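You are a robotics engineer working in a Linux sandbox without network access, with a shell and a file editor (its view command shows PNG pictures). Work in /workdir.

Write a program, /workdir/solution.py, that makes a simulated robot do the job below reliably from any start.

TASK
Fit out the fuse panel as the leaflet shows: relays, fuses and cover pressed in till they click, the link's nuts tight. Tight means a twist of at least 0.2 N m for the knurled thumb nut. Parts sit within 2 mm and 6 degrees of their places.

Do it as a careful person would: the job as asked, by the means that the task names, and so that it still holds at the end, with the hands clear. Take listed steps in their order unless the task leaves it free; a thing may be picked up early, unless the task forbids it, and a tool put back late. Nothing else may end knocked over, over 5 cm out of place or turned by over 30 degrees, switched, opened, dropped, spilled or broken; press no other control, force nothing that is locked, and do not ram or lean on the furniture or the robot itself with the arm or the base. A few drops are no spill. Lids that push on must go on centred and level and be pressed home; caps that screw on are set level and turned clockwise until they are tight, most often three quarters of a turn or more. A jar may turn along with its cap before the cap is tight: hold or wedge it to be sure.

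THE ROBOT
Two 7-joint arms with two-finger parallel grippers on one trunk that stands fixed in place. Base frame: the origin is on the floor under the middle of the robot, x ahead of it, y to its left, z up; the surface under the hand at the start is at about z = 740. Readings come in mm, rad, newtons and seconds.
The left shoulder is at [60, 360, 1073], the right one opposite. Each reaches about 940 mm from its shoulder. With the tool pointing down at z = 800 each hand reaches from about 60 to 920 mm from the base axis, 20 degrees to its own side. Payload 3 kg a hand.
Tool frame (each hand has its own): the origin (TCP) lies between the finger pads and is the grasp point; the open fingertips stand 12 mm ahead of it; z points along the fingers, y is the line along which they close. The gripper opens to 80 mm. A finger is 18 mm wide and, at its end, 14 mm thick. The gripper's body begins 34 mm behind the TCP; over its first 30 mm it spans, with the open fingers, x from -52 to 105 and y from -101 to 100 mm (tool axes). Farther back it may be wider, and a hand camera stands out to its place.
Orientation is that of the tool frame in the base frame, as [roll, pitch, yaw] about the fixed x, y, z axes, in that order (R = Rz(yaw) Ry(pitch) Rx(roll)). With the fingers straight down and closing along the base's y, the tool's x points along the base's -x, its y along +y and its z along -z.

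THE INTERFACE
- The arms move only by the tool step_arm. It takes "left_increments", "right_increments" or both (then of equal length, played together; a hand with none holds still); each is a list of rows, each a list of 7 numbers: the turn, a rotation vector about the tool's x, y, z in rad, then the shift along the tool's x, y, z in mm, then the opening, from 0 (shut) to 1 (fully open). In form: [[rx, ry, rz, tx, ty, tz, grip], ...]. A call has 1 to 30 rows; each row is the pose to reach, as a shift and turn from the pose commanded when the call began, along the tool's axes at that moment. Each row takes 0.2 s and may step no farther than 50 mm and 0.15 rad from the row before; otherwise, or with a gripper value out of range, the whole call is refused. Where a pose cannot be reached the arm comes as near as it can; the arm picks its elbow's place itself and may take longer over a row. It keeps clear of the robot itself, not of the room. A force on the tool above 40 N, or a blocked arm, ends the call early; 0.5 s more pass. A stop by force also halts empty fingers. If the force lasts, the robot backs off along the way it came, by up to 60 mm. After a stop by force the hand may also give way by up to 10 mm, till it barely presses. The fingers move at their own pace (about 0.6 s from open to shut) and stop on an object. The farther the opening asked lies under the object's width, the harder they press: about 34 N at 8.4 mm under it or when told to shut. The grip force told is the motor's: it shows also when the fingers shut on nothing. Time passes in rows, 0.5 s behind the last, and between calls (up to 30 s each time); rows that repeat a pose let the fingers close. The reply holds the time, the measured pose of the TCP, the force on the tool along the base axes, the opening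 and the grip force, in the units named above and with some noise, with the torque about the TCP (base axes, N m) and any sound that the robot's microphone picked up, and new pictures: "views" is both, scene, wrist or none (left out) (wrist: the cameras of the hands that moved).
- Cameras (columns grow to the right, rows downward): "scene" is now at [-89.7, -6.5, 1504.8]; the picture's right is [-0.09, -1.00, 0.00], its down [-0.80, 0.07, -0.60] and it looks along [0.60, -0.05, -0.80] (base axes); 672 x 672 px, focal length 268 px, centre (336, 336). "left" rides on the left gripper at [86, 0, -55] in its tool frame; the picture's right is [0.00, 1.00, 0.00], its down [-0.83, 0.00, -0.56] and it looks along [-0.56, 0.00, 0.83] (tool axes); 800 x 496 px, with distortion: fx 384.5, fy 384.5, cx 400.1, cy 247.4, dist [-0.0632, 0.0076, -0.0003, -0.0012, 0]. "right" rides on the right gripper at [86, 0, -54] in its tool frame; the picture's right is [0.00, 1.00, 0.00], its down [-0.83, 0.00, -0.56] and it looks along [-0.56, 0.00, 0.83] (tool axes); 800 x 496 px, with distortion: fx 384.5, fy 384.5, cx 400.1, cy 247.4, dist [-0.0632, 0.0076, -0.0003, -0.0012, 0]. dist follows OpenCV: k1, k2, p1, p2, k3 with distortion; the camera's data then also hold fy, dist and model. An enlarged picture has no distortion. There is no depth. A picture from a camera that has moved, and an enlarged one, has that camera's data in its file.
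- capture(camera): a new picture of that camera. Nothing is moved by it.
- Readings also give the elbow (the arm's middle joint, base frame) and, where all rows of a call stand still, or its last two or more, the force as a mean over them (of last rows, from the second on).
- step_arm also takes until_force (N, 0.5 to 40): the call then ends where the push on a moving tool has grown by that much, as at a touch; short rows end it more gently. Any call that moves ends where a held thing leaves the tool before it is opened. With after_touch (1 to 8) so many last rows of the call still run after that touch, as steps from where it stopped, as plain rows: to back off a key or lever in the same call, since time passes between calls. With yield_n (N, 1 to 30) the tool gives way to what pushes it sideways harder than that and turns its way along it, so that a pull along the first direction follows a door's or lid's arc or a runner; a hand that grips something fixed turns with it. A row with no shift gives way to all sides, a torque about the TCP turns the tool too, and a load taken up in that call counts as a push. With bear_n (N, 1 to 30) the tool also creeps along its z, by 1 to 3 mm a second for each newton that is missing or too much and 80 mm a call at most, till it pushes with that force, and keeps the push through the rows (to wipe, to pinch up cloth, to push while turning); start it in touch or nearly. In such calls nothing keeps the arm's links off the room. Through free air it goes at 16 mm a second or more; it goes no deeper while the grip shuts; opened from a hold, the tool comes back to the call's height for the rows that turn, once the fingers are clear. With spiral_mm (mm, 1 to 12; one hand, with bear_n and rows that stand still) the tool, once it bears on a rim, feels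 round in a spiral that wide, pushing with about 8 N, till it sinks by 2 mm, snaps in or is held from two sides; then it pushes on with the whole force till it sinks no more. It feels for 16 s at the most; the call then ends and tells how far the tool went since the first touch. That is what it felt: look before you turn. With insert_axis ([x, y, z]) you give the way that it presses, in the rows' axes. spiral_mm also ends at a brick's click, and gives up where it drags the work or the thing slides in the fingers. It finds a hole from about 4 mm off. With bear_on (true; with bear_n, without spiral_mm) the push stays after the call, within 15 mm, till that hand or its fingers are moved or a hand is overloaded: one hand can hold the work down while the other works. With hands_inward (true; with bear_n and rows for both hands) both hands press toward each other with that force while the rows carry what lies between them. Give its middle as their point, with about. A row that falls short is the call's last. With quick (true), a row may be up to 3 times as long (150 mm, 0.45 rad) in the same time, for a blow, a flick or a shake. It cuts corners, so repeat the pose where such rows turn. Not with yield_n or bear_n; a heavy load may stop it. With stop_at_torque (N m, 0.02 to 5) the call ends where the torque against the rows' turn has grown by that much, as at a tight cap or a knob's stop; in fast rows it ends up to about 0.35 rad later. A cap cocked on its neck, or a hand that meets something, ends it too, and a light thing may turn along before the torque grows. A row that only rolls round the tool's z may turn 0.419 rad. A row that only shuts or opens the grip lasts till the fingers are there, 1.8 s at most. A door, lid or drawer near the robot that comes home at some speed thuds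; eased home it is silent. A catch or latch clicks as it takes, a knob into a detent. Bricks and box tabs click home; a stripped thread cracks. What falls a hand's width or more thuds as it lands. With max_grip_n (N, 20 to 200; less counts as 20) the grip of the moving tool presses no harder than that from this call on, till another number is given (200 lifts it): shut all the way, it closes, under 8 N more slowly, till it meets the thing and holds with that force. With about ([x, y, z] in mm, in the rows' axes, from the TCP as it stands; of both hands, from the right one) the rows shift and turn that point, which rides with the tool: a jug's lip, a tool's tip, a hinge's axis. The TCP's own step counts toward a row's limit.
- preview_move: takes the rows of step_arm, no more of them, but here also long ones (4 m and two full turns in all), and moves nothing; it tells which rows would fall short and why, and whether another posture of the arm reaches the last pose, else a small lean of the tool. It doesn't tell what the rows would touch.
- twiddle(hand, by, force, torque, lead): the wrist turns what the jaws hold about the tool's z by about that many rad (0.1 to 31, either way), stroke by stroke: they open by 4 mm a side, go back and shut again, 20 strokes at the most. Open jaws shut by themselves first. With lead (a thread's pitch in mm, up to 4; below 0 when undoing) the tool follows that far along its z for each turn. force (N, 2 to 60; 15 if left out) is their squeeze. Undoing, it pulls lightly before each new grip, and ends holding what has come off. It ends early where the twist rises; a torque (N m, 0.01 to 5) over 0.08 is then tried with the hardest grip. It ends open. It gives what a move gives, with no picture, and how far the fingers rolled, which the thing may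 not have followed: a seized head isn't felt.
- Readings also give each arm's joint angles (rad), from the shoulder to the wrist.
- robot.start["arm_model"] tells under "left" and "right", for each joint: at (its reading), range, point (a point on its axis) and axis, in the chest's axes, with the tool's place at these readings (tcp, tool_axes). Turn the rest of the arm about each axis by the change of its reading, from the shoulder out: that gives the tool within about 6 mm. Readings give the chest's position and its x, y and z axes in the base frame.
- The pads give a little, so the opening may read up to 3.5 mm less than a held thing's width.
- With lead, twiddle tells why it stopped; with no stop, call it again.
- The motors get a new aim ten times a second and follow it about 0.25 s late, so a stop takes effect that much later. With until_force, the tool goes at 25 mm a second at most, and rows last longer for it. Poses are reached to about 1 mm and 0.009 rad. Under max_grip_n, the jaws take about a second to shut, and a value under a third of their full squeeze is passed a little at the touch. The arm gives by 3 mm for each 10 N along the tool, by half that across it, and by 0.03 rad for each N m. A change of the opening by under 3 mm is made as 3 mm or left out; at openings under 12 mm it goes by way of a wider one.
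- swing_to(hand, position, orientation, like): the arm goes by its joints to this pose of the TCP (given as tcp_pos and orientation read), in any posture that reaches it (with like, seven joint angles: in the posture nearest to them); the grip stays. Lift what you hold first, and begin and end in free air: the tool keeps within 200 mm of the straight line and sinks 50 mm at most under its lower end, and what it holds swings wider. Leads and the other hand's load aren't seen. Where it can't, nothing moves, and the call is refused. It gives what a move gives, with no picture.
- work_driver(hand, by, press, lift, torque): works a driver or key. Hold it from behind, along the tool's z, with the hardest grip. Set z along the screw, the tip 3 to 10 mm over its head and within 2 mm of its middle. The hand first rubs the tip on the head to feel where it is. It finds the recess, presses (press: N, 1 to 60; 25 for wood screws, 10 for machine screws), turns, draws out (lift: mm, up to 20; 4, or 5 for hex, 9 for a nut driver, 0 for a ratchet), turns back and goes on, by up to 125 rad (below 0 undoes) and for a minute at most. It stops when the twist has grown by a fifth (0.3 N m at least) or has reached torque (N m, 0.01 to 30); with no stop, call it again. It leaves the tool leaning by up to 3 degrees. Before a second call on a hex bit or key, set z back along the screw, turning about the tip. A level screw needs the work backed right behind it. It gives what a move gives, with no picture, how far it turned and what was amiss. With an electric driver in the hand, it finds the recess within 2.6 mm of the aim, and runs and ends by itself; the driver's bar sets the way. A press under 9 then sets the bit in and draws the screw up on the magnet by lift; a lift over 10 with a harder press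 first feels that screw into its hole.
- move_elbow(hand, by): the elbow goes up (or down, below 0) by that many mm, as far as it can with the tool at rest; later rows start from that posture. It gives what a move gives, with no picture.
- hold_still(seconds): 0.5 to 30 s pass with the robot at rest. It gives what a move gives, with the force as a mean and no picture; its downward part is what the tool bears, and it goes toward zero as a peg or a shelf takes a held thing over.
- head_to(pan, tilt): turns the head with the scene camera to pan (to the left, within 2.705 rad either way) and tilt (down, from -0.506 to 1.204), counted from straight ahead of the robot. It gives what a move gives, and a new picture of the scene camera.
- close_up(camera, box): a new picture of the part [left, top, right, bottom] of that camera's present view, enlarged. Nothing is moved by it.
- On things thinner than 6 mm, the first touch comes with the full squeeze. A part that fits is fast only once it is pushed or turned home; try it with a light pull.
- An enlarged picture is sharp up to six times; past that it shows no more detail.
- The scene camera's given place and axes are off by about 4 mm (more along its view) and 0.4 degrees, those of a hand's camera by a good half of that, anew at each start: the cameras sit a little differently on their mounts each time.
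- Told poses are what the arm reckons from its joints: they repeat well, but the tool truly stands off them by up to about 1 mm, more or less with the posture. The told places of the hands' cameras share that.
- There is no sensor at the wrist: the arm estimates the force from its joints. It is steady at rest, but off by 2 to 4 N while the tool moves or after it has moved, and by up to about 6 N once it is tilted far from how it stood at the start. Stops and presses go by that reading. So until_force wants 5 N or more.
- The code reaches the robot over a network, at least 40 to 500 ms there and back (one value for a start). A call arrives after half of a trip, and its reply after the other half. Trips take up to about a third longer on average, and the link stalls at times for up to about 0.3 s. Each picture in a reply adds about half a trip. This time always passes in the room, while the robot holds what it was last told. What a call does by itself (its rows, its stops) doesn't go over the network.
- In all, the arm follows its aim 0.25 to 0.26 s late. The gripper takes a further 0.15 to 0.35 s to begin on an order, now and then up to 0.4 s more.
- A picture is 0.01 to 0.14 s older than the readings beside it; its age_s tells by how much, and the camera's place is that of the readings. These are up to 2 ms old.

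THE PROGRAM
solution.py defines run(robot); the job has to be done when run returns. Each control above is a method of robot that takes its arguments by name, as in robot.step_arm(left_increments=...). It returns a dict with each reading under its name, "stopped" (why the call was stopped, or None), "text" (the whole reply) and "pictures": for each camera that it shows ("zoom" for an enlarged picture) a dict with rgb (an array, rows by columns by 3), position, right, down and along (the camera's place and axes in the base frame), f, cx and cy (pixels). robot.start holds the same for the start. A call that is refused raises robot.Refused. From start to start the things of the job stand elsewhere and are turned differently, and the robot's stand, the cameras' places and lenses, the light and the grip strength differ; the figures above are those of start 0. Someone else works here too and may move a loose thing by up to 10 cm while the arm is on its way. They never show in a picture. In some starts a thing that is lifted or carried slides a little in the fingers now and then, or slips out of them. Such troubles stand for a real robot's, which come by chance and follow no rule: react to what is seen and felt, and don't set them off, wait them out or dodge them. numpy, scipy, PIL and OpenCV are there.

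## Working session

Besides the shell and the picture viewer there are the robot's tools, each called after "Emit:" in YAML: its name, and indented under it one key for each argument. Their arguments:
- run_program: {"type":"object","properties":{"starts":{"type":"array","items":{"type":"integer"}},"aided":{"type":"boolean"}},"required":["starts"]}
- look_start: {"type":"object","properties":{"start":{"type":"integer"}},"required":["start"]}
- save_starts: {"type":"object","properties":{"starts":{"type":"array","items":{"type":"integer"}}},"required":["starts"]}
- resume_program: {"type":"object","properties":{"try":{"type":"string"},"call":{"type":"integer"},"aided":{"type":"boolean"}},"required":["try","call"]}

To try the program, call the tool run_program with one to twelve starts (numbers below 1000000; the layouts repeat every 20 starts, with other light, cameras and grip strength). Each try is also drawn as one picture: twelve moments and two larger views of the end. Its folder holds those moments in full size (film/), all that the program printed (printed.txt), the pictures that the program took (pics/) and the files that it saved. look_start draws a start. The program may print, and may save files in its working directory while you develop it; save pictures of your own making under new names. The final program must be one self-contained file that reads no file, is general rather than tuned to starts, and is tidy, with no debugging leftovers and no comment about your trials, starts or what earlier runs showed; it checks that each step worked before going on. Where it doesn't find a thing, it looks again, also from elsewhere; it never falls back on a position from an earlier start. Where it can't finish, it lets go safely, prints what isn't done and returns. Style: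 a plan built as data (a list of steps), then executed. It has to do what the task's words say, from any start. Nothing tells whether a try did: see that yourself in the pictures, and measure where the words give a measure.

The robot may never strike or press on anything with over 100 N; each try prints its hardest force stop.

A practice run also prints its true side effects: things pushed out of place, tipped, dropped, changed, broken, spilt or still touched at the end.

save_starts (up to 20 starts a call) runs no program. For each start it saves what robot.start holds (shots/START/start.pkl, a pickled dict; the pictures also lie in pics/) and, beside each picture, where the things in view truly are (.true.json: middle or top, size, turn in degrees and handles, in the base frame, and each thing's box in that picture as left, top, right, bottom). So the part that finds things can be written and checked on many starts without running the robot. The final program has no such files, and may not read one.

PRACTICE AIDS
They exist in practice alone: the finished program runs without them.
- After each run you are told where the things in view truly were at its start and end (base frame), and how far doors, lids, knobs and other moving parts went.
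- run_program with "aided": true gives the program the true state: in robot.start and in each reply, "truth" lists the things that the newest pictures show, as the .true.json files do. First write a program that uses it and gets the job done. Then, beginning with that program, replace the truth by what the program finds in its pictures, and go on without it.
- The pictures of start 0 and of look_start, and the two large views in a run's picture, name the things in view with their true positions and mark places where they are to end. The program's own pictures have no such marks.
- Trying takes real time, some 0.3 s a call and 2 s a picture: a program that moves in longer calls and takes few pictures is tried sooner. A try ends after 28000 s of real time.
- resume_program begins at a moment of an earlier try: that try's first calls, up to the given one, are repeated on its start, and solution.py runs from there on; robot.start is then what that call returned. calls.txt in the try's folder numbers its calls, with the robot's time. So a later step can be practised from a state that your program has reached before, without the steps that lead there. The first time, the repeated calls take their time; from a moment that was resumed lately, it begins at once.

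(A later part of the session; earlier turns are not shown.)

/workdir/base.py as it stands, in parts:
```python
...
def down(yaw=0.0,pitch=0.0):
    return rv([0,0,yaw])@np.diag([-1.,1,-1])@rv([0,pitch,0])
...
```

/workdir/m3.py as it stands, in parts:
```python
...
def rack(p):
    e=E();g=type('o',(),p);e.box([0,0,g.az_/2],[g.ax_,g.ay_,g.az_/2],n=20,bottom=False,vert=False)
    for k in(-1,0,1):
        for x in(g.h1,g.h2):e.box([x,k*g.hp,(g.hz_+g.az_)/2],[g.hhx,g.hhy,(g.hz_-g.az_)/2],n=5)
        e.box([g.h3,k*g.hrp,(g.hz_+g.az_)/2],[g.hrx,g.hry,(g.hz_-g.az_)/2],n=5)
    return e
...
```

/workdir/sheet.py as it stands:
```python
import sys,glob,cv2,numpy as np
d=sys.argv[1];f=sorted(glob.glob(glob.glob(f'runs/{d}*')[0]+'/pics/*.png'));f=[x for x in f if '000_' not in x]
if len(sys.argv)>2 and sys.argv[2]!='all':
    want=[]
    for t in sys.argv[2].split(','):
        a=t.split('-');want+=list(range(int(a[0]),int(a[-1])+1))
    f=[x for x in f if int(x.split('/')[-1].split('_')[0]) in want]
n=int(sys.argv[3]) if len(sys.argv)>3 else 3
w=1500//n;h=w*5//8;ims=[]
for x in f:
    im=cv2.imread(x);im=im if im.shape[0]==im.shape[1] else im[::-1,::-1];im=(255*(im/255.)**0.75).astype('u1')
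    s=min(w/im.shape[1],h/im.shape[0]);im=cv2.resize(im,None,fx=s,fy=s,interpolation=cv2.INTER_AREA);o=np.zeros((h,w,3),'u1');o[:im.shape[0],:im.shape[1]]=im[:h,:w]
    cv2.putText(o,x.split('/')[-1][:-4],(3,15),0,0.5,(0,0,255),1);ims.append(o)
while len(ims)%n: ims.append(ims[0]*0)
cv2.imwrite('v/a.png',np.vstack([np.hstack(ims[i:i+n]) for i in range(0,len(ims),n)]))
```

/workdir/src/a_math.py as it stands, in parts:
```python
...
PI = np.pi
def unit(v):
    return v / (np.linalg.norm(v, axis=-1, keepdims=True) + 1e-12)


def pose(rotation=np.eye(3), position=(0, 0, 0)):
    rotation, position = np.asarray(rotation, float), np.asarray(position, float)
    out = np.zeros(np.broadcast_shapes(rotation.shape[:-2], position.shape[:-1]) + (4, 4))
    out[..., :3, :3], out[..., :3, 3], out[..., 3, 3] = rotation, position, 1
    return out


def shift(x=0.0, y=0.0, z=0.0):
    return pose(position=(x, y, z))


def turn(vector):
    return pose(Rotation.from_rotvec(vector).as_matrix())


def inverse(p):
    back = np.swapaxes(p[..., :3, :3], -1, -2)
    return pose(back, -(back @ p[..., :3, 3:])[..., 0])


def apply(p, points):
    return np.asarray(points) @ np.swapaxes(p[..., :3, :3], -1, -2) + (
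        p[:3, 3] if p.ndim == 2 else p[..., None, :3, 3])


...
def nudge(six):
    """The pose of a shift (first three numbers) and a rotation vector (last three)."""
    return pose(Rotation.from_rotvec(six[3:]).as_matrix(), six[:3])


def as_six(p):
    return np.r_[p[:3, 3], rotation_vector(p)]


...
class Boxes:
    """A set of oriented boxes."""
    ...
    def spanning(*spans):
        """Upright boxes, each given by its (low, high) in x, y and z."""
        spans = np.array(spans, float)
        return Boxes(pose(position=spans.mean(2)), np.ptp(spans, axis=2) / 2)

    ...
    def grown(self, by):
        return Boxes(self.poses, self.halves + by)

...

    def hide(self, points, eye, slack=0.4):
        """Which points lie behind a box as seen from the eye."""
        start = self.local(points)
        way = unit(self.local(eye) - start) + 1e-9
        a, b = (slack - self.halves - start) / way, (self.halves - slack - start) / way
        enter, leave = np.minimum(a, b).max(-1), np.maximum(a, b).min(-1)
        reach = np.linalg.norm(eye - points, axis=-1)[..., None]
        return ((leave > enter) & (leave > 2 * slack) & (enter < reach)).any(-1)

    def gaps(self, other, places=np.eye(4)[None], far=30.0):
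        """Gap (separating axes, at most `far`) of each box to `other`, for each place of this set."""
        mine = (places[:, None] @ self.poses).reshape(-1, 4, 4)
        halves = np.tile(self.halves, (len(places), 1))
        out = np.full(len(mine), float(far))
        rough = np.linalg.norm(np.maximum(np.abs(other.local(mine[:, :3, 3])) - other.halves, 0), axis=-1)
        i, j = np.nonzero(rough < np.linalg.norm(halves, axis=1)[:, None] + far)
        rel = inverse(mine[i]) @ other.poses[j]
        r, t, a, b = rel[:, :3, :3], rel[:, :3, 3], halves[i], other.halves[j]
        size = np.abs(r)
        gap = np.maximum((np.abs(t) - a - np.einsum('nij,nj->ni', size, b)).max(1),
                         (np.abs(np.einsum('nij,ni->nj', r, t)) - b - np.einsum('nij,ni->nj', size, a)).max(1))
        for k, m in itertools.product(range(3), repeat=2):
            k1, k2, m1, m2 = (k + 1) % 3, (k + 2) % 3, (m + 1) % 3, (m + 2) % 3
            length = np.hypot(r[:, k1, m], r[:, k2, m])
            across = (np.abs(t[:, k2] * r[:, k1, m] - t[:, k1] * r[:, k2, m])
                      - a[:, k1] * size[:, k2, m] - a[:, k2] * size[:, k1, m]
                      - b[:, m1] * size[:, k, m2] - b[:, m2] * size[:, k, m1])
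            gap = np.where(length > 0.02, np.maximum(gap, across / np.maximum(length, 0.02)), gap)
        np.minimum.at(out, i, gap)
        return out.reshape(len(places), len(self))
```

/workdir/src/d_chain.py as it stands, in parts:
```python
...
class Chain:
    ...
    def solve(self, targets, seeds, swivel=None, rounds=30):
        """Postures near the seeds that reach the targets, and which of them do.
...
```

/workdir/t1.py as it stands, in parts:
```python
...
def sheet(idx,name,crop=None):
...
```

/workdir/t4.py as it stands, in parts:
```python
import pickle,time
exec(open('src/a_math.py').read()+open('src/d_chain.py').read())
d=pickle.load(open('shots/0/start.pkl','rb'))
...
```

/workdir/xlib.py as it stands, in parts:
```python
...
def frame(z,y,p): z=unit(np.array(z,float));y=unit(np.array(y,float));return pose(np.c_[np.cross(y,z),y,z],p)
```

View /workdir/v/a.png

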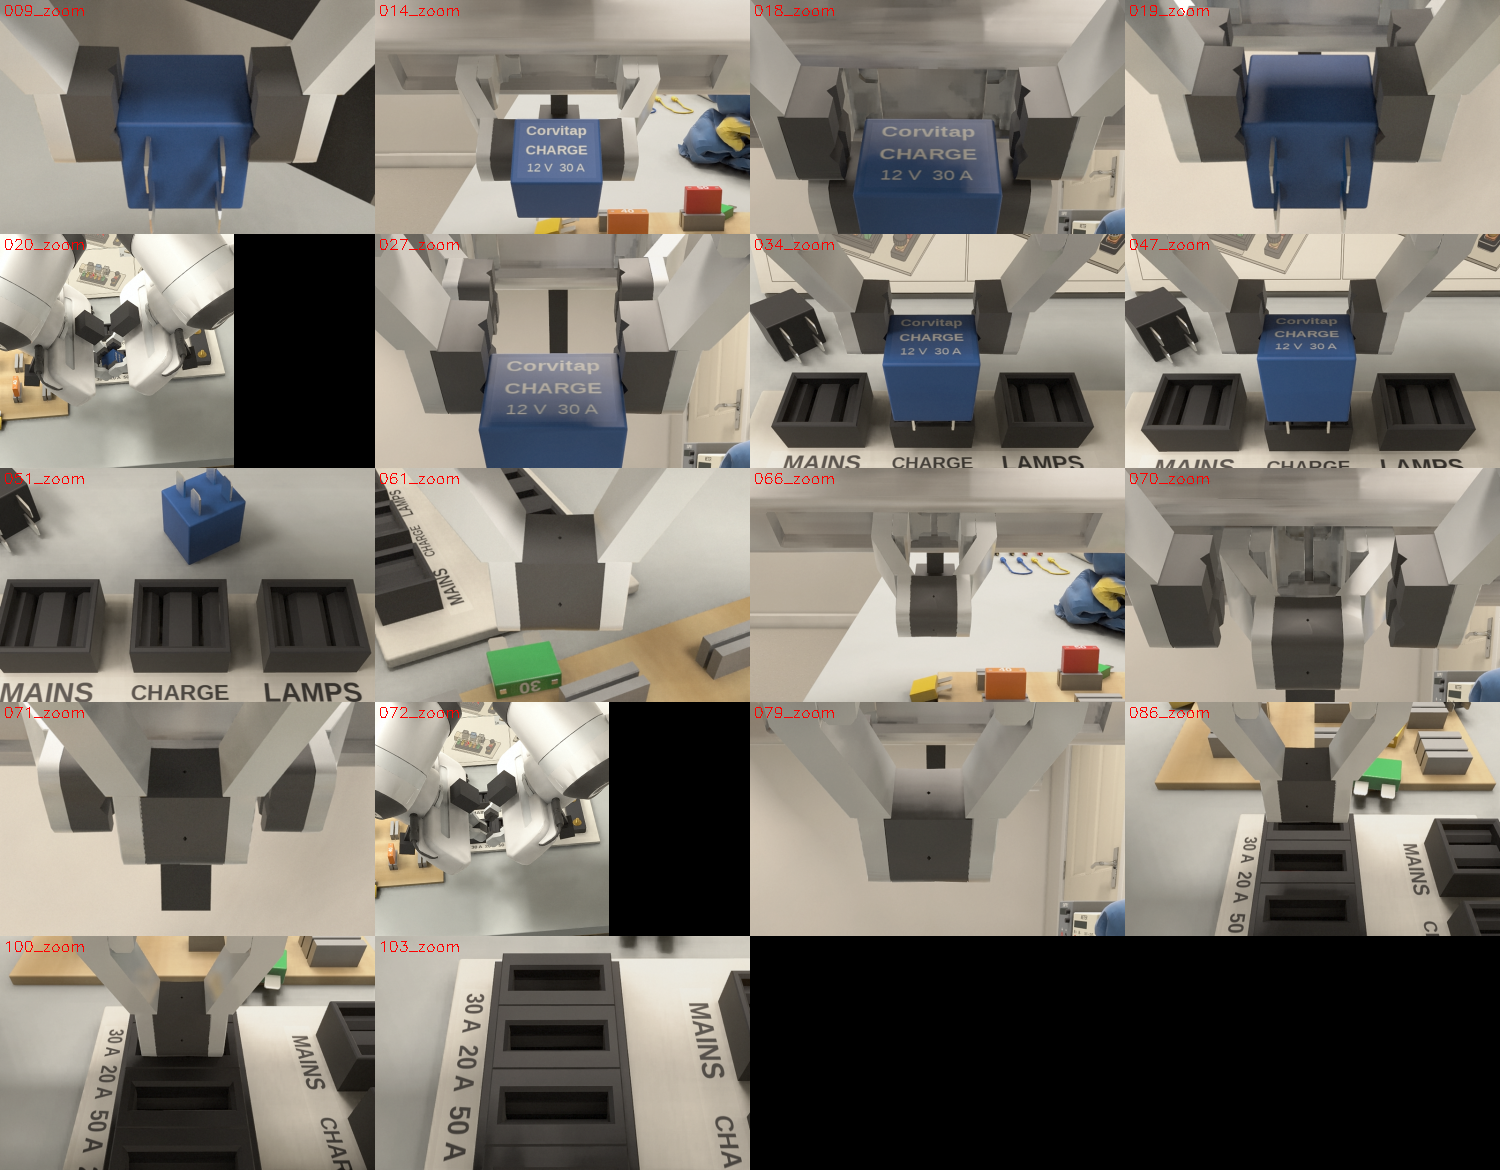

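```bash
cd /workdir; df -h . | tail -1
cat > src/b_shapes.py <<'EOF'
# ---------------------------------------------------------------- what the things look like

class Shape:
    """A thing's solid boxes, and points along the edges by which it is recognised."""

    def __init__(self, spacing=2.0):
        self.spacing = spacing
        self.rows = []
        self.solid = Boxes()
        self.opaque = Boxes()

    def edge(self, points, tangents, first, second, radius=0.0, crease=1.0, tinted=True):
        """Edge points between two faces with these normals; a crease weighs less than an outline."""
        for row in zip(*np.broadcast_arrays(points, tangents, first, second)):
            self.rows.append(np.r_[np.ravel(row), radius, crease, tinted])

    def line(self, a, b, first, second, margin=0.0, **look):
        a, b = np.array(a, float), np.array(b, float)
        length = np.linalg.norm(b - a)
        count = int(round((length - 2 * margin) / self.spacing))
        steps = margin + (np.arange(count) + 0.5) * (length - 2 * margin) / max(count, 1)
        self.edge(a + steps[:, None] * unit(b - a), unit(b - a), first, second, **look)

    def box(self, centre, half, radius=0.0, margin=0.5, along=(0, 1, 2), without=None, opaque=True, **look):
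        """A box with rounded edges; the edges round the face that looks toward `without` are left out."""
        centre, half, axes = np.array(centre, float), np.array(half, float), np.eye(3)
        for k, a, b in itertools.product(along, (-1, 1), (-1, 1)):
            first, second = a * axes[(k + 1) % 3], b * axes[(k + 2) % 3]
            if without is None or (first + second) @ without < 0.5:
                middle = centre + (first + second) * (half - radius)
                self.line(middle - axes[k] * half, middle + axes[k] * half, first, second,
                          margin + radius, radius=radius, **look)
        self.solid += Boxes(shift(*centre), half)
        if opaque:
            self.opaque += Boxes(shift(*centre), half - 0.3 * radius)
        return self

    def rectangle(self, centre, half_x, half_y, **look):
        """An outline on a level face."""
        corners = np.array(centre) + np.array([(-1, -1, 0), (1, -1, 0), (1, 1, 0), (-1, 1, 0)]) * (half_x, half_y, 0)
        for a, b in zip(corners, np.roll(corners, 1, axis=0)):
            self.line(a, b, Z, Z, 1.0, **look)

    def ring(self, centre, size, face=Z, flat=False, **look):
        angles = np.linspace(0, 2 * PI, max(12, int(2 * PI * size / self.spacing)), endpoint=False)
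        out = np.c_[np.cos(angles), np.sin(angles), 0 * angles]
        self.edge(np.array(centre) + size * out, np.cross(Z, out), face, face if flat else out, **look)

    def cylinder(self, size, low, high, **look):
        step = PI / 12
        for angle in np.arange(24) * step:
            out, first, second = ([np.cos(a), np.sin(a), 0] for a in (angle, angle - step / 2, angle + step / 2))
            foot = size * np.array(out)
            self.line(foot + low * Z, foot + high * Z, first, second, 1.0, crease=0.0, **look)
        bars = np.array([shift(z=(low + high) / 2) @ turn(k * PI / 6 * Z) for k in range(6)])
        self.solid += Boxes(bars, [(size, size * 0.27, (high - low) / 2)] * 6)
        self.opaque += Boxes(bars, [(size * 0.96, size * 0.26, (high - low) / 2)] * 6)

    def done(self):
        rows = np.array(self.rows)
        self.points, self.tangents, self.first, self.second = (rows[:, k:k + 3] for k in (0, 3, 6, 9))
        self.radius, self.crease, self.tinted = rows[:, 12], rows[:, 13], rows[:, 14] > 0
        self.size = np.linalg.norm(self.solid.corners(), axis=1).max(initial=0)
        return self


def plug_shape(half, radius, pin_half, pin_places):
    """A fuse or relay: origin in the middle of the body, blades pointing down."""
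    shape = Shape().box((0, 0, 0), half, radius, crease=0.5)
    length = 2 * pin_half[2]
    for x, y in pin_places:
        top = np.array([x, y, -half[2]])
        for side in (-1, 1):
            rim = top + side * pin_half[0] * X
            for face in (Y, -Y):
                shape.line(rim + pin_half[1] * face, rim + pin_half[1] * face - (length - 1.5) * Z,
                           side * X, face, 0.5, crease=0.0, tinted=False)
        for face in (Y, -Y):
            tip = top - length * Z
            shape.line(tip - (pin_half[0] - 1.5) * X, tip + (pin_half[0] - 1.5) * X, -Z, face,
                       crease=0.0, tinted=False)
        pin = Boxes(shift(*(top - length / 2 * Z)), pin_half)
        shape.solid += pin
        shape.opaque += pin
    return shape.done()


def link_shape():
    shape = Shape(2.5).box((0, 0, -6.5), (39.8, 9, 1.5), margin=4.0, along=(0, 1), crease=0.5, tinted=False)
    shape.spacing = 1.5
    shape.box((0, 0, 0), (6.9, 9.45, 5), 1.2, crease=0.3)
    for x in (-30, 30):
        shape.ring((x, 0, -5), 3.35, flat=True, tinted=False)
    return shape.done()


def nut_shape():
    """Origin in the middle of the knob; the brass shank points down."""
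    shape = Shape()
    shape.cylinder(12.8, -5, 5)
    shape.ring((0, 0, 4.4), 12.1, radius=0.6, crease=0.5)
    shape.ring((0, 0, -4.4), 12.1, -Z, radius=0.6, crease=0.5)
    shape.cylinder(7, -17, -5, tinted=False)
    shape.ring((0, 0, -17), 7, -Z, crease=0.5, tinted=False)
    shape.ring((0, 0, -17), 3, -Z, flat=True, tinted=False)
    return shape.done()


def cover_shape():
    return Shape(4.0).box((0, 0, 0), (22.2, 75, 14.6), margin=2.0, opaque=False, crease=0.6).done()


RELAY_PLACES = [(48, y) for y in (84, 36, -12)]
FUSE_PLACES = [(-28, y) for y in (96, 72, 48, 24, 0, -24)]
STUD_PLACES = [(30, -88), (-30, -88)]


def panel_shape():
    """Origin on the bench under the middle of the plate."""
    shape = Shape(4.0).box((0, 0, 4), (67.8, 124.8, 4), 0.8, 3.0, along=(0, 1), without=-Z, crease=0.0)
    for x, y in RELAY_PLACES:
        shape.box((x, y, 16.5), (15.3, 17.3, 8.5), margin=1.0, crease=0.5)
    shape.box((-28, 36, 13.3), (23, 76, 5.3), margin=1.0, crease=0.3)
    shape.box((-28, 36, 22.9), (19.15, 71.8, 4.3), margin=1.0, without=-Z, crease=0.3)
    for x, y in FUSE_PLACES:
        shape.rectangle((x, y, 27.2), 16.1, 5.95, crease=0.3)
    shape.box((0, -88, 13.9), (45.9, 14.8, 5.9), margin=5.0, along=(0, 1), crease=0.0)
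    for x, y in STUD_PLACES:
        shape.ring((x, y, 20.8), 7.95, flat=True, crease=0.5)
        shape.solid += Boxes(shift(x, y, 26), (3, 3, 6))
    return shape.done()


FUSE_HOLDERS = [(x, y) for x in (-60, 10) for y in (-50, 0, 50)]
RELAY_HOLDERS = [(78, y) for y in (-60, 0, 60)]


def board_shape(half_y, holders=()):
    shape = Shape(6.0).box((0, 0, 3), (110, half_y, 3), margin=3.0, along=(0, 1), opaque=False, crease=0.0)
    shape.spacing = 5.0
    for (x, y), half in holders:
        shape.box((x, y, 12.8), half + (6.8,), crease=0.5, tinted=False)
    return shape.done()


def leaflet_shape():
    """Origin under the middle of the sheet's lower edge; the sheet leans back on its stand."""
    shape = Shape(8.0)
    lean = turn(0.47 * Y)
    up, face = lean[:3, 2], -lean[:3, 0]
    shape.line(-210 * Y + 2 * Z, 210 * Y + 2 * Z, face, -up, crease=0.5)
    for side in (Y, -Y):
        shape.line(210 * side, 210 * side + 290 * up, face, side)
    shape.solid = shape.opaque = Boxes(lean @ shift(4, 0, 149), (5, 210, 149)) + Boxes(shift(100, 0, 4), (97, 210, 4))
    return shape.done()


def finger_marks(opening):
    """The sharp edges of the two pads on the side that the hand's camera sees, in the tool frame."""
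    shape = Shape(1.0)
    for side in (1, -1):
        y = side * opening / 2
        shape.line((8.7, y + side * 2.5, 12), (8.7, y + side * 9, 12), X, Z)
        shape.line((8.7, y + side * 9.5, -4), (8.7, y + side * 8.3, 10), X, X)
    return shape.done()


FUSE = plug_shape((14.55, 4.45, 10.8), 0.6, (4.05, 0.4, 6.35), [(-8.15, 0), (8.15, 0)])
RELAY = plug_shape((12, 14, 13.5), 0.8, (3.1, 0.55, 5.5), list(itertools.product((-6, 6), (-7.5, 7.5))))
LINK, NUT, COVER, PANEL, LEAFLET = link_shape(), nut_shape(), cover_shape(), panel_shape(), leaflet_shape()
RACK = board_shape(85, [(p, (17, 7)) for p in FUSE_HOLDERS] + [(p, (14, 16)) for p in RELAY_HOLDERS])
BOARD = board_shape(90)
BENCH_HEIGHT = 740.0

# The workplace round the panel, in the panel's frame: bench, side wall, back wall and the things left of the rack.
BENCH = Boxes.spanning([(-240, 560), (-445, 1400), (-60, 0)])
ROOM = Boxes.spanning([(-1500, 700), (-645, -445), (-700, 1500)], [(560, 760), (-645, 1500), (-700, 1500)],
                      [(20, 500), (440, 1400), (0, 110)])
WORK_AREA = ((-235, 300), (-440, 470))


EOF
cat > src/c_vision.py <<'EOF'
# ---------------------------------------------------------------- pictures and model fitting

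class Lens:
    """What has been learnt about one camera: its true seat on the mount and its colour cast."""

    def __init__(self):
        self.error = np.eye(4)
        self.balance = np.ones(3, np.float32)


def told_pose(data):
    u, _, v = np.linalg.svd(np.c_[data['right'], data['down'], data['along']])
    return pose(u @ v, data['position'])


def project(camera, f, centre, points):
    """Pixels and depths of points for a pinhole camera with this pose."""
    local = (points - camera[:3, 3]) @ camera[:3, :3]
    depth = np.maximum(local[..., 2], 1e-3)
    return centre + f * local[..., :2] / depth[..., None], depth


def ramp(value, low, high):
    return np.clip((value - low) / (high - low), 0, 1)


class Picture:
    """An undistorted picture, its camera, and the parts of the robot that stood in its view."""

    def __init__(self, data, lens, robot_boxes, tool=None):
        self.rgb, self.lens, self.robot_boxes, self.tool = data['rgb'], lens, robot_boxes, tool
        self.told = told_pose(data)
        self.f, self.centre = data['f'], np.array([data['cx'], data['cy']])
        self.size = np.array(self.rgb.shape[1::-1])
        self.cache = {}

    @property
    def pose(self):
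        return self.told @ self.lens.error

    def project(self, points):
        return project(self.pose, self.f, self.centre, points)

    def inside(self, pixels, border=0.0):
        return ((pixels > border) & (pixels < self.size - 1 - border)).all(-1)

    def shows(self, point, border=10.0):
        return self.inside(self.project(point)[0], border)

    def cached(self, key, make):
        if key not in self.cache:
            self.cache[key] = make()
        return self.cache[key]

    def tone(self, blur):
        """Colours with the dark ones spread out, smoothed by `blur` pixels."""
        curve = (np.arange(256, dtype=np.float32) / 255) ** 0.6
        return self.cached(('tone', blur), lambda: cv2.GaussianBlur(curve[self.rgb], (0, 0), blur))

    def grain(self, blur):
        tone = self.tone(blur)
        return self.cached(('grain', blur),
                           lambda: np.median(np.linalg.norm(tone[::4, 2::4] - tone[::4, :-2:4], axis=2)))

    def colours(self):
        """Hue in degrees, saturation, and brightness against that of the surroundings."""
        rgb = cv2.GaussianBlur(self.rgb.astype(np.float32) / 255, (0, 0), 1.0) * self.lens.balance
        hue, saturation, value = cv2.split(cv2.cvtColor(rgb, cv2.COLOR_RGB2HSV))
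        small = cv2.resize(value, None, fx=0.125, fy=0.125, interpolation=cv2.INTER_AREA)
        bright = np.maximum(small, np.percentile(small, 45))
        around = cv2.resize(cv2.GaussianBlur(bright, (0, 0), 14), tuple(self.size))
        return hue, saturation, value / around

    def likeness(self, colour):
        """For each pixel, from 0 to 1, how much it looks like this colour."""
        def make():
            hue, saturation, value = self.cached('colours', self.colours)
            centre, width, saturations, values = COLOURS[colour]
            off = np.abs((hue - centre + 180) % 360 - 180)
            out = ramp(off, width + 5, width)
            for x, (a, b, c, d) in ((saturation, saturations), (value, values)):
                out = out * np.minimum(ramp(x, a, b), ramp(x, d, c))
            return out.astype(np.float32)
        return self.cached(colour, make)


# Hue and its half width; then where saturation and brightness begin to fit, fit, cease to fit and no longer do.
ANY = (-2, -1, 8, 9)
COLOURS = {
    'green': (130, 35, (0.18, 0.35, 8, 9), (0.1, 0.2, 8, 9)),
    'yellow': (50, 7, (0.4, 0.65, 8, 9), (0.2, 0.4, 8, 9)),
    'orange': (22, 7, (0.5, 0.7, 8, 9), (0.2, 0.4, 8, 9)),
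    'red': (357, 11, (0.3, 0.5, 8, 9), (0.1, 0.25, 8, 9)),
    'blue': (218, 18, (0.25, 0.42, 8, 9), (0.05, 0.15, 8, 9)),
    'black': (0, 180, (-2, -1, 0.4, 0.6), (-2, -1, 0.3, 0.5)),
    'grey': (0, 180, (-2, -1, 0.14, 0.28), (0.15, 0.28, 0.8, 0.98)),
    'smoke': (36, 16, (0.08, 0.15, 0.42, 0.52), (0.4, 0.55, 1.05, 1.25)),
    'wood': (36, 10, (0.22, 0.35, 0.7, 0.8), (0.3, 0.5, 8, 9)),
}


def sample(image, pixels):
    """Bilinear values of an image at pixels (..., 2)."""
    flat = pixels.reshape(-1, 2).astype(np.float32)
    padded = np.zeros((len(flat) // 1024 * 1024 + 1024, 2), np.float32)
    padded[:len(flat)] = flat
    out = cv2.remap(image, padded.reshape(-1, 1024, 2), None, cv2.INTER_LINEAR, borderMode=cv2.BORDER_REPLICATE)
    return out.reshape((-1,) + image.shape[2:])[:len(flat)].reshape(pixels.shape[:-1] + image.shape[2:])


Outline = namedtuple('Outline', 'which points pixels normals depth weight rim tinted')


def outline(shape, poses, picture, screens):
    """The edge points of a shape, at each of several poses, that the picture should show."""
    eye = picture.pose[:3, 3]
    eyes = apply(inverse(poses), eye[None])[:, 0]
    sight = unit(eyes[:, None] - shape.points)
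    a, b = (sight * shape.first).sum(-1), (sight * shape.second).sum(-1)
    rim = (a > 0) != (b > 0)
    weight = np.where(rim, 1.0, shape.crease * (np.minimum(a, b) > 0.12))
    weight = weight * np.sqrt(1 - np.minimum((sight * shape.tangents).sum(-1) ** 2, 1))
    which, k = np.nonzero(weight > 0.15)
    rim, weight = rim[which, k], weight[which, k]
    corner = shape.first[k] + shape.second[k]
    out = unit(np.cross(shape.tangents[k], sight[which, k]))
    out *= np.where((out * corner).sum(1) < 0, -1, 1)[:, None]
    local = shape.points[k] + shape.radius[k, None] * np.where(rim[:, None], out, unit(corner))
    points = np.einsum('nij,nj->ni', poses[which, :3, :3], local) + poses[which, :3, 3]
    pixels, depth = picture.project(points)
    keep = picture.inside(pixels, 5)
    keep[keep] = ~shape.opaque.hide(local[keep], eyes[which[keep]])
    screens = screens + picture.robot_boxes
    near = screens.grown(shape.size + 1).each_hides(poses[:, :3, 3], eye).any(0)
    keep[keep] = ~screens[near].hide(points[keep], eye)
    along = np.einsum('nij,nj->ni', poses[which, :3, :3], shape.tangents[k])
    outward = np.einsum('nij,nj->ni', poses[which, :3, :3], out)
    normals = unit(picture.project(points + 0.1 * along)[0] - pixels)[:, ::-1] * (1, -1)
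    normals *= np.where(((picture.project(points + 0.1 * outward)[0] - pixels) * normals).sum(1) < 0, -1, 1)[:, None]
    return Outline(*(x[keep] for x in (which, points, pixels, normals, depth, weight, rim, shape.tinted[k])))


def nearest_edges(picture, line, offsets, window, colour):
    """Search across each outline point for the picture's edge: how far off (pixels) and how clear it is."""
    reach = max(2.0, window * picture.f / np.median(line.depth))
    step = max(0.5, reach / 8)
    blur = 0.8 if step < 1.2 else 1.5 if step < 2.5 else 3.0
    span = max(1, int(round(0.9 / step)))
    count = int(np.ceil(reach / step)) + span + 1
    steps = np.arange(-count, count + 1) * step
    across = (line.pixels + offsets)[:, None] + line.normals[:, None] * steps[:, None]
    along = line.normals[:, None, ::-1] * (1, -1) * 2.2 * blur
    profile = sum(sample(picture.tone(blur), across + k * along) for k in (-1, 0, 1)) / 3
    slope = np.linalg.norm(profile[:, 2 * span:] - profile[:, :-2 * span], axis=2)
    steps = steps[span + 1:-span - 1]
    before, middle, after = slope[:, :-2], slope[:, 1:-1], slope[:, 2:]
    floor = 0.008 + 1.5 * picture.grain(blur)
    clear = middle ** 2 / (middle ** 2 + floor ** 2) * (middle > before) * (middle >= after)
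    if colour is not None:
        like = picture.likeness(colour)
        depth = line.normals[:, None] * (2.5 + 1.2 * step)
        centres = across[:, span + 1:-span - 1]
        within, beyond = sample(like, centres - depth), sample(like, centres + depth)
        fits = np.where(line.rim[:, None], within * (1 - 0.6 * beyond), np.maximum(within, beyond))
        clear = clear * np.where(line.tinted[:, None], 0.45 + 0.55 * fits, 1 - 0.5 * np.minimum(within, beyond))
    best = (clear * middle ** 0.3 * np.exp(-0.5 * (steps / (0.6 * reach)) ** 2)).argmax(1)
    a, b, c, clear = (x[np.arange(len(best)), best] for x in (before, middle, after, clear))
    return steps[best] + step * np.clip(0.5 * (a - c) / np.minimum(a - 2 * b + c, -1e-9), -1, 1), clear, reach


def edge_rates(picture, line, origins):
    """How many pixels each outline point moves across its edge for a shift of it, and for a turn about an origin."""
    slant = (line.pixels - picture.centre) / picture.f
    rates = np.c_[line.normals, -(line.normals * slant).sum(1)] * (picture.f / line.depth)[:, None]
    rates = rates @ picture.pose[:3, :3].T
    return np.c_[rates, np.cross(line.points - origins, rates)]


Fit = namedtuple('Fit', 'pose support evidence')
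FREE = (30, 30, 30, 1, 1, 1)
FLAT = (30, 30, 0.02, 1e-4, 1e-4, 1)
COARSE, FINE = (4, 4, 3, 2, 1.5, 1, 0.7, 0.5), (1.5, 1, 0.7, 0.5, 0.35)


def fit(shape, guesses, pictures, screens=Boxes(), colour=None, windows=COARSE, freedom=FREE, axes=np.eye(3),
        slop=0.5):
    """Pull each guessed pose onto the pictures' edges; returns the fits, the best first.

    `freedom` is how far a pose may stray along and about `axes`. Every picture but the
    last may sit `slop` mm off, since the arm's idea of its pose changes with its posture.
    A fit's support is the share of its edges that were found, its evidence their net amount.
    """
    poses = np.reshape(guesses, (-1, 4, 4)).copy()
    n, size = len(poses), 6 + 2 * len(pictures)
    state = np.zeros((n, size))
    spread = np.r_[freedom, [slop] * (size - 8), [min(slop, 0.1)] * 2]
    for window in tuple(windows) + (None,):
        normal, pull = np.tile(np.diag(spread ** -2.0), (n, 1, 1)), -state / spread ** 2
        found, total = np.zeros(n), np.zeros(n)
        for index, picture in enumerate(pictures):
            line = outline(shape, poses, picture, screens)
            if not len(line.which):
                continue
            scale = picture.f / np.median(line.depth)
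            columns = np.r_[:6, 6 + 2 * index, 7 + 2 * index]
            off, clear, reach = nearest_edges(picture, line, state[line.which][:, columns[6:]] * scale,
                                              window or 0.5, colour)
            tolerance = max(0.9, 0.3 * scale)
            found += np.bincount(line.which, line.weight * clear * np.exp(-0.5 * (off / tolerance) ** 2), n)
            total += np.bincount(line.which, line.weight, n)
            rates = edge_rates(picture, line, poses[line.which, :3, 3])
            rates = np.c_[rates[:, :3] @ axes, rates[:, 3:] @ axes, line.normals * scale]
            weight = line.weight * clear / (1 + (off / (0.35 * reach)) ** 2) / (0.5 + 0.2 * reach) ** 2
            bounds = np.searchsorted(line.which, np.arange(n + 1))
            for k in range(n):
                rows = slice(bounds[k], bounds[k + 1])
                weighted = rates[rows].T * weight[rows]
                normal[k][np.ix_(columns, columns)] += weighted @ rates[rows]
                pull[k, columns] += weighted @ off[rows]
        if window is not None:
            damping = np.diag(np.r_[[1 / window ** 2] * 3, [(shape.size / 2 / window) ** 2] * 3, np.zeros(size - 6)])
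            change = np.linalg.solve(normal + 0.5 * damping, pull[..., None])[..., 0]
            state += change
            poses[:, :3, 3] += change[:, :3] @ axes.T
            poses[:, :3, :3] = Rotation.from_rotvec(change[:, 3:6] @ axes.T).as_matrix() @ poses[:, :3, :3]
    fits = [Fit(p, f / (t + 5), f - 0.35 * t) for p, f, t in zip(poses, found, total)]
    return sorted(fits, key=lambda one: -one.evidence)


def calibrate(panel, panel_pictures, finger_pictures):
    """Find the panel's pose and the cameras' true seats together, from the panel's and the fingers' edges."""
    lenses = [picture.lens for picture in finger_pictures]
    size = 6 + 6 * len(lenses)
    spread = np.r_[30, 30, 0.5, 1e-3, 1e-3, 1, np.tile([2, 2, 2, 0.004, 0.004, 0.004], len(lenses))]
    state = np.r_[np.zeros(6), np.ravel([as_six(lens.error) for lens in lenses])]
    marks = finger_marks(80.0)
    for window in (5, 4, 3, 2, 1.5, 1, 0.7, 0.5):
        normal, pull = np.diag(spread ** -2.0), -state / spread ** 2
        for picture in panel_pictures + finger_pictures:
            own = picture in finger_pictures
            line = outline(marks if own else PANEL, (picture.tool if own else panel)[None], picture, Boxes())
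            if not len(line.which):
                continue
            off, clear, reach = nearest_edges(picture, line, 0, window, None)
            camera = picture.pose
            rates = np.zeros((len(off), size + 3))
            seen_from = edge_rates(picture, line, camera[:3, 3])
            first = 6 + 6 * lenses.index(picture.lens)
            rates[:, first:first + 6] = -seen_from @ np.kron(np.eye(2), camera[:3, :3])
            rates[:, :6] = 0 if own else edge_rates(picture, line, panel[:3, 3])
            rates[:, size:] = seen_from[:, :3]
            weighted = rates.T * line.weight * clear / (1 + (off / (0.35 * reach)) ** 2) / (0.5 + 0.2 * reach) ** 2
            square, push = weighted @ rates, weighted @ off
            slop = np.linalg.inv(square[size:, size:] + np.eye(3) / (0.15 if own else 0.5) ** 2)
            normal += square[:size, :size] - square[:size, size:] @ slop @ square[size:, :size]
            pull += push[:size] - square[:size, size:] @ slop @ push[size:]
        change = np.linalg.solve(normal, pull)
        state += change
        panel = shift(*(panel[:3, 3] + change[:3])) @ turn(change[3:6]) @ pose(panel[:3, :3])
        for k, lens in enumerate(lenses):
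            lens.error = nudge(state[6 + 6 * k:12 + 6 * k])
    return panel


EOF
python3 - <<'EOF'
s=open('src/a_math.py').read()
s=s.replace('''    def hide(self, points, eye, slack=0.4):
        """Which points lie behind a box as seen from the eye."""
''','''    def hide(self, points, eye):
        """Which points lie behind a box as seen from the eye."""
        return self.each_hides(points, eye).any(-1)

    def each_hides(self, points, eye, slack=0.4):
''').replace("        return ((leave > enter) & (leave > 2 * slack) & (enter < reach)).any(-1)","        return (leave > enter) & (leave > 2 * slack) & (enter < reach)")
s=s.replace('''        a, b = (slack - self.halves - start) / way, (self.halves - slack - start) / way
''','''        halves = np.maximum(self.halves - slack, 0.05)
        a, b = (-halves - start) / way, (halves - start) / way
''')
open('src/a_math.py','w').write(s)
EOF
```

```text
/dev/vda        252G  1.6G   80G   2% /
```

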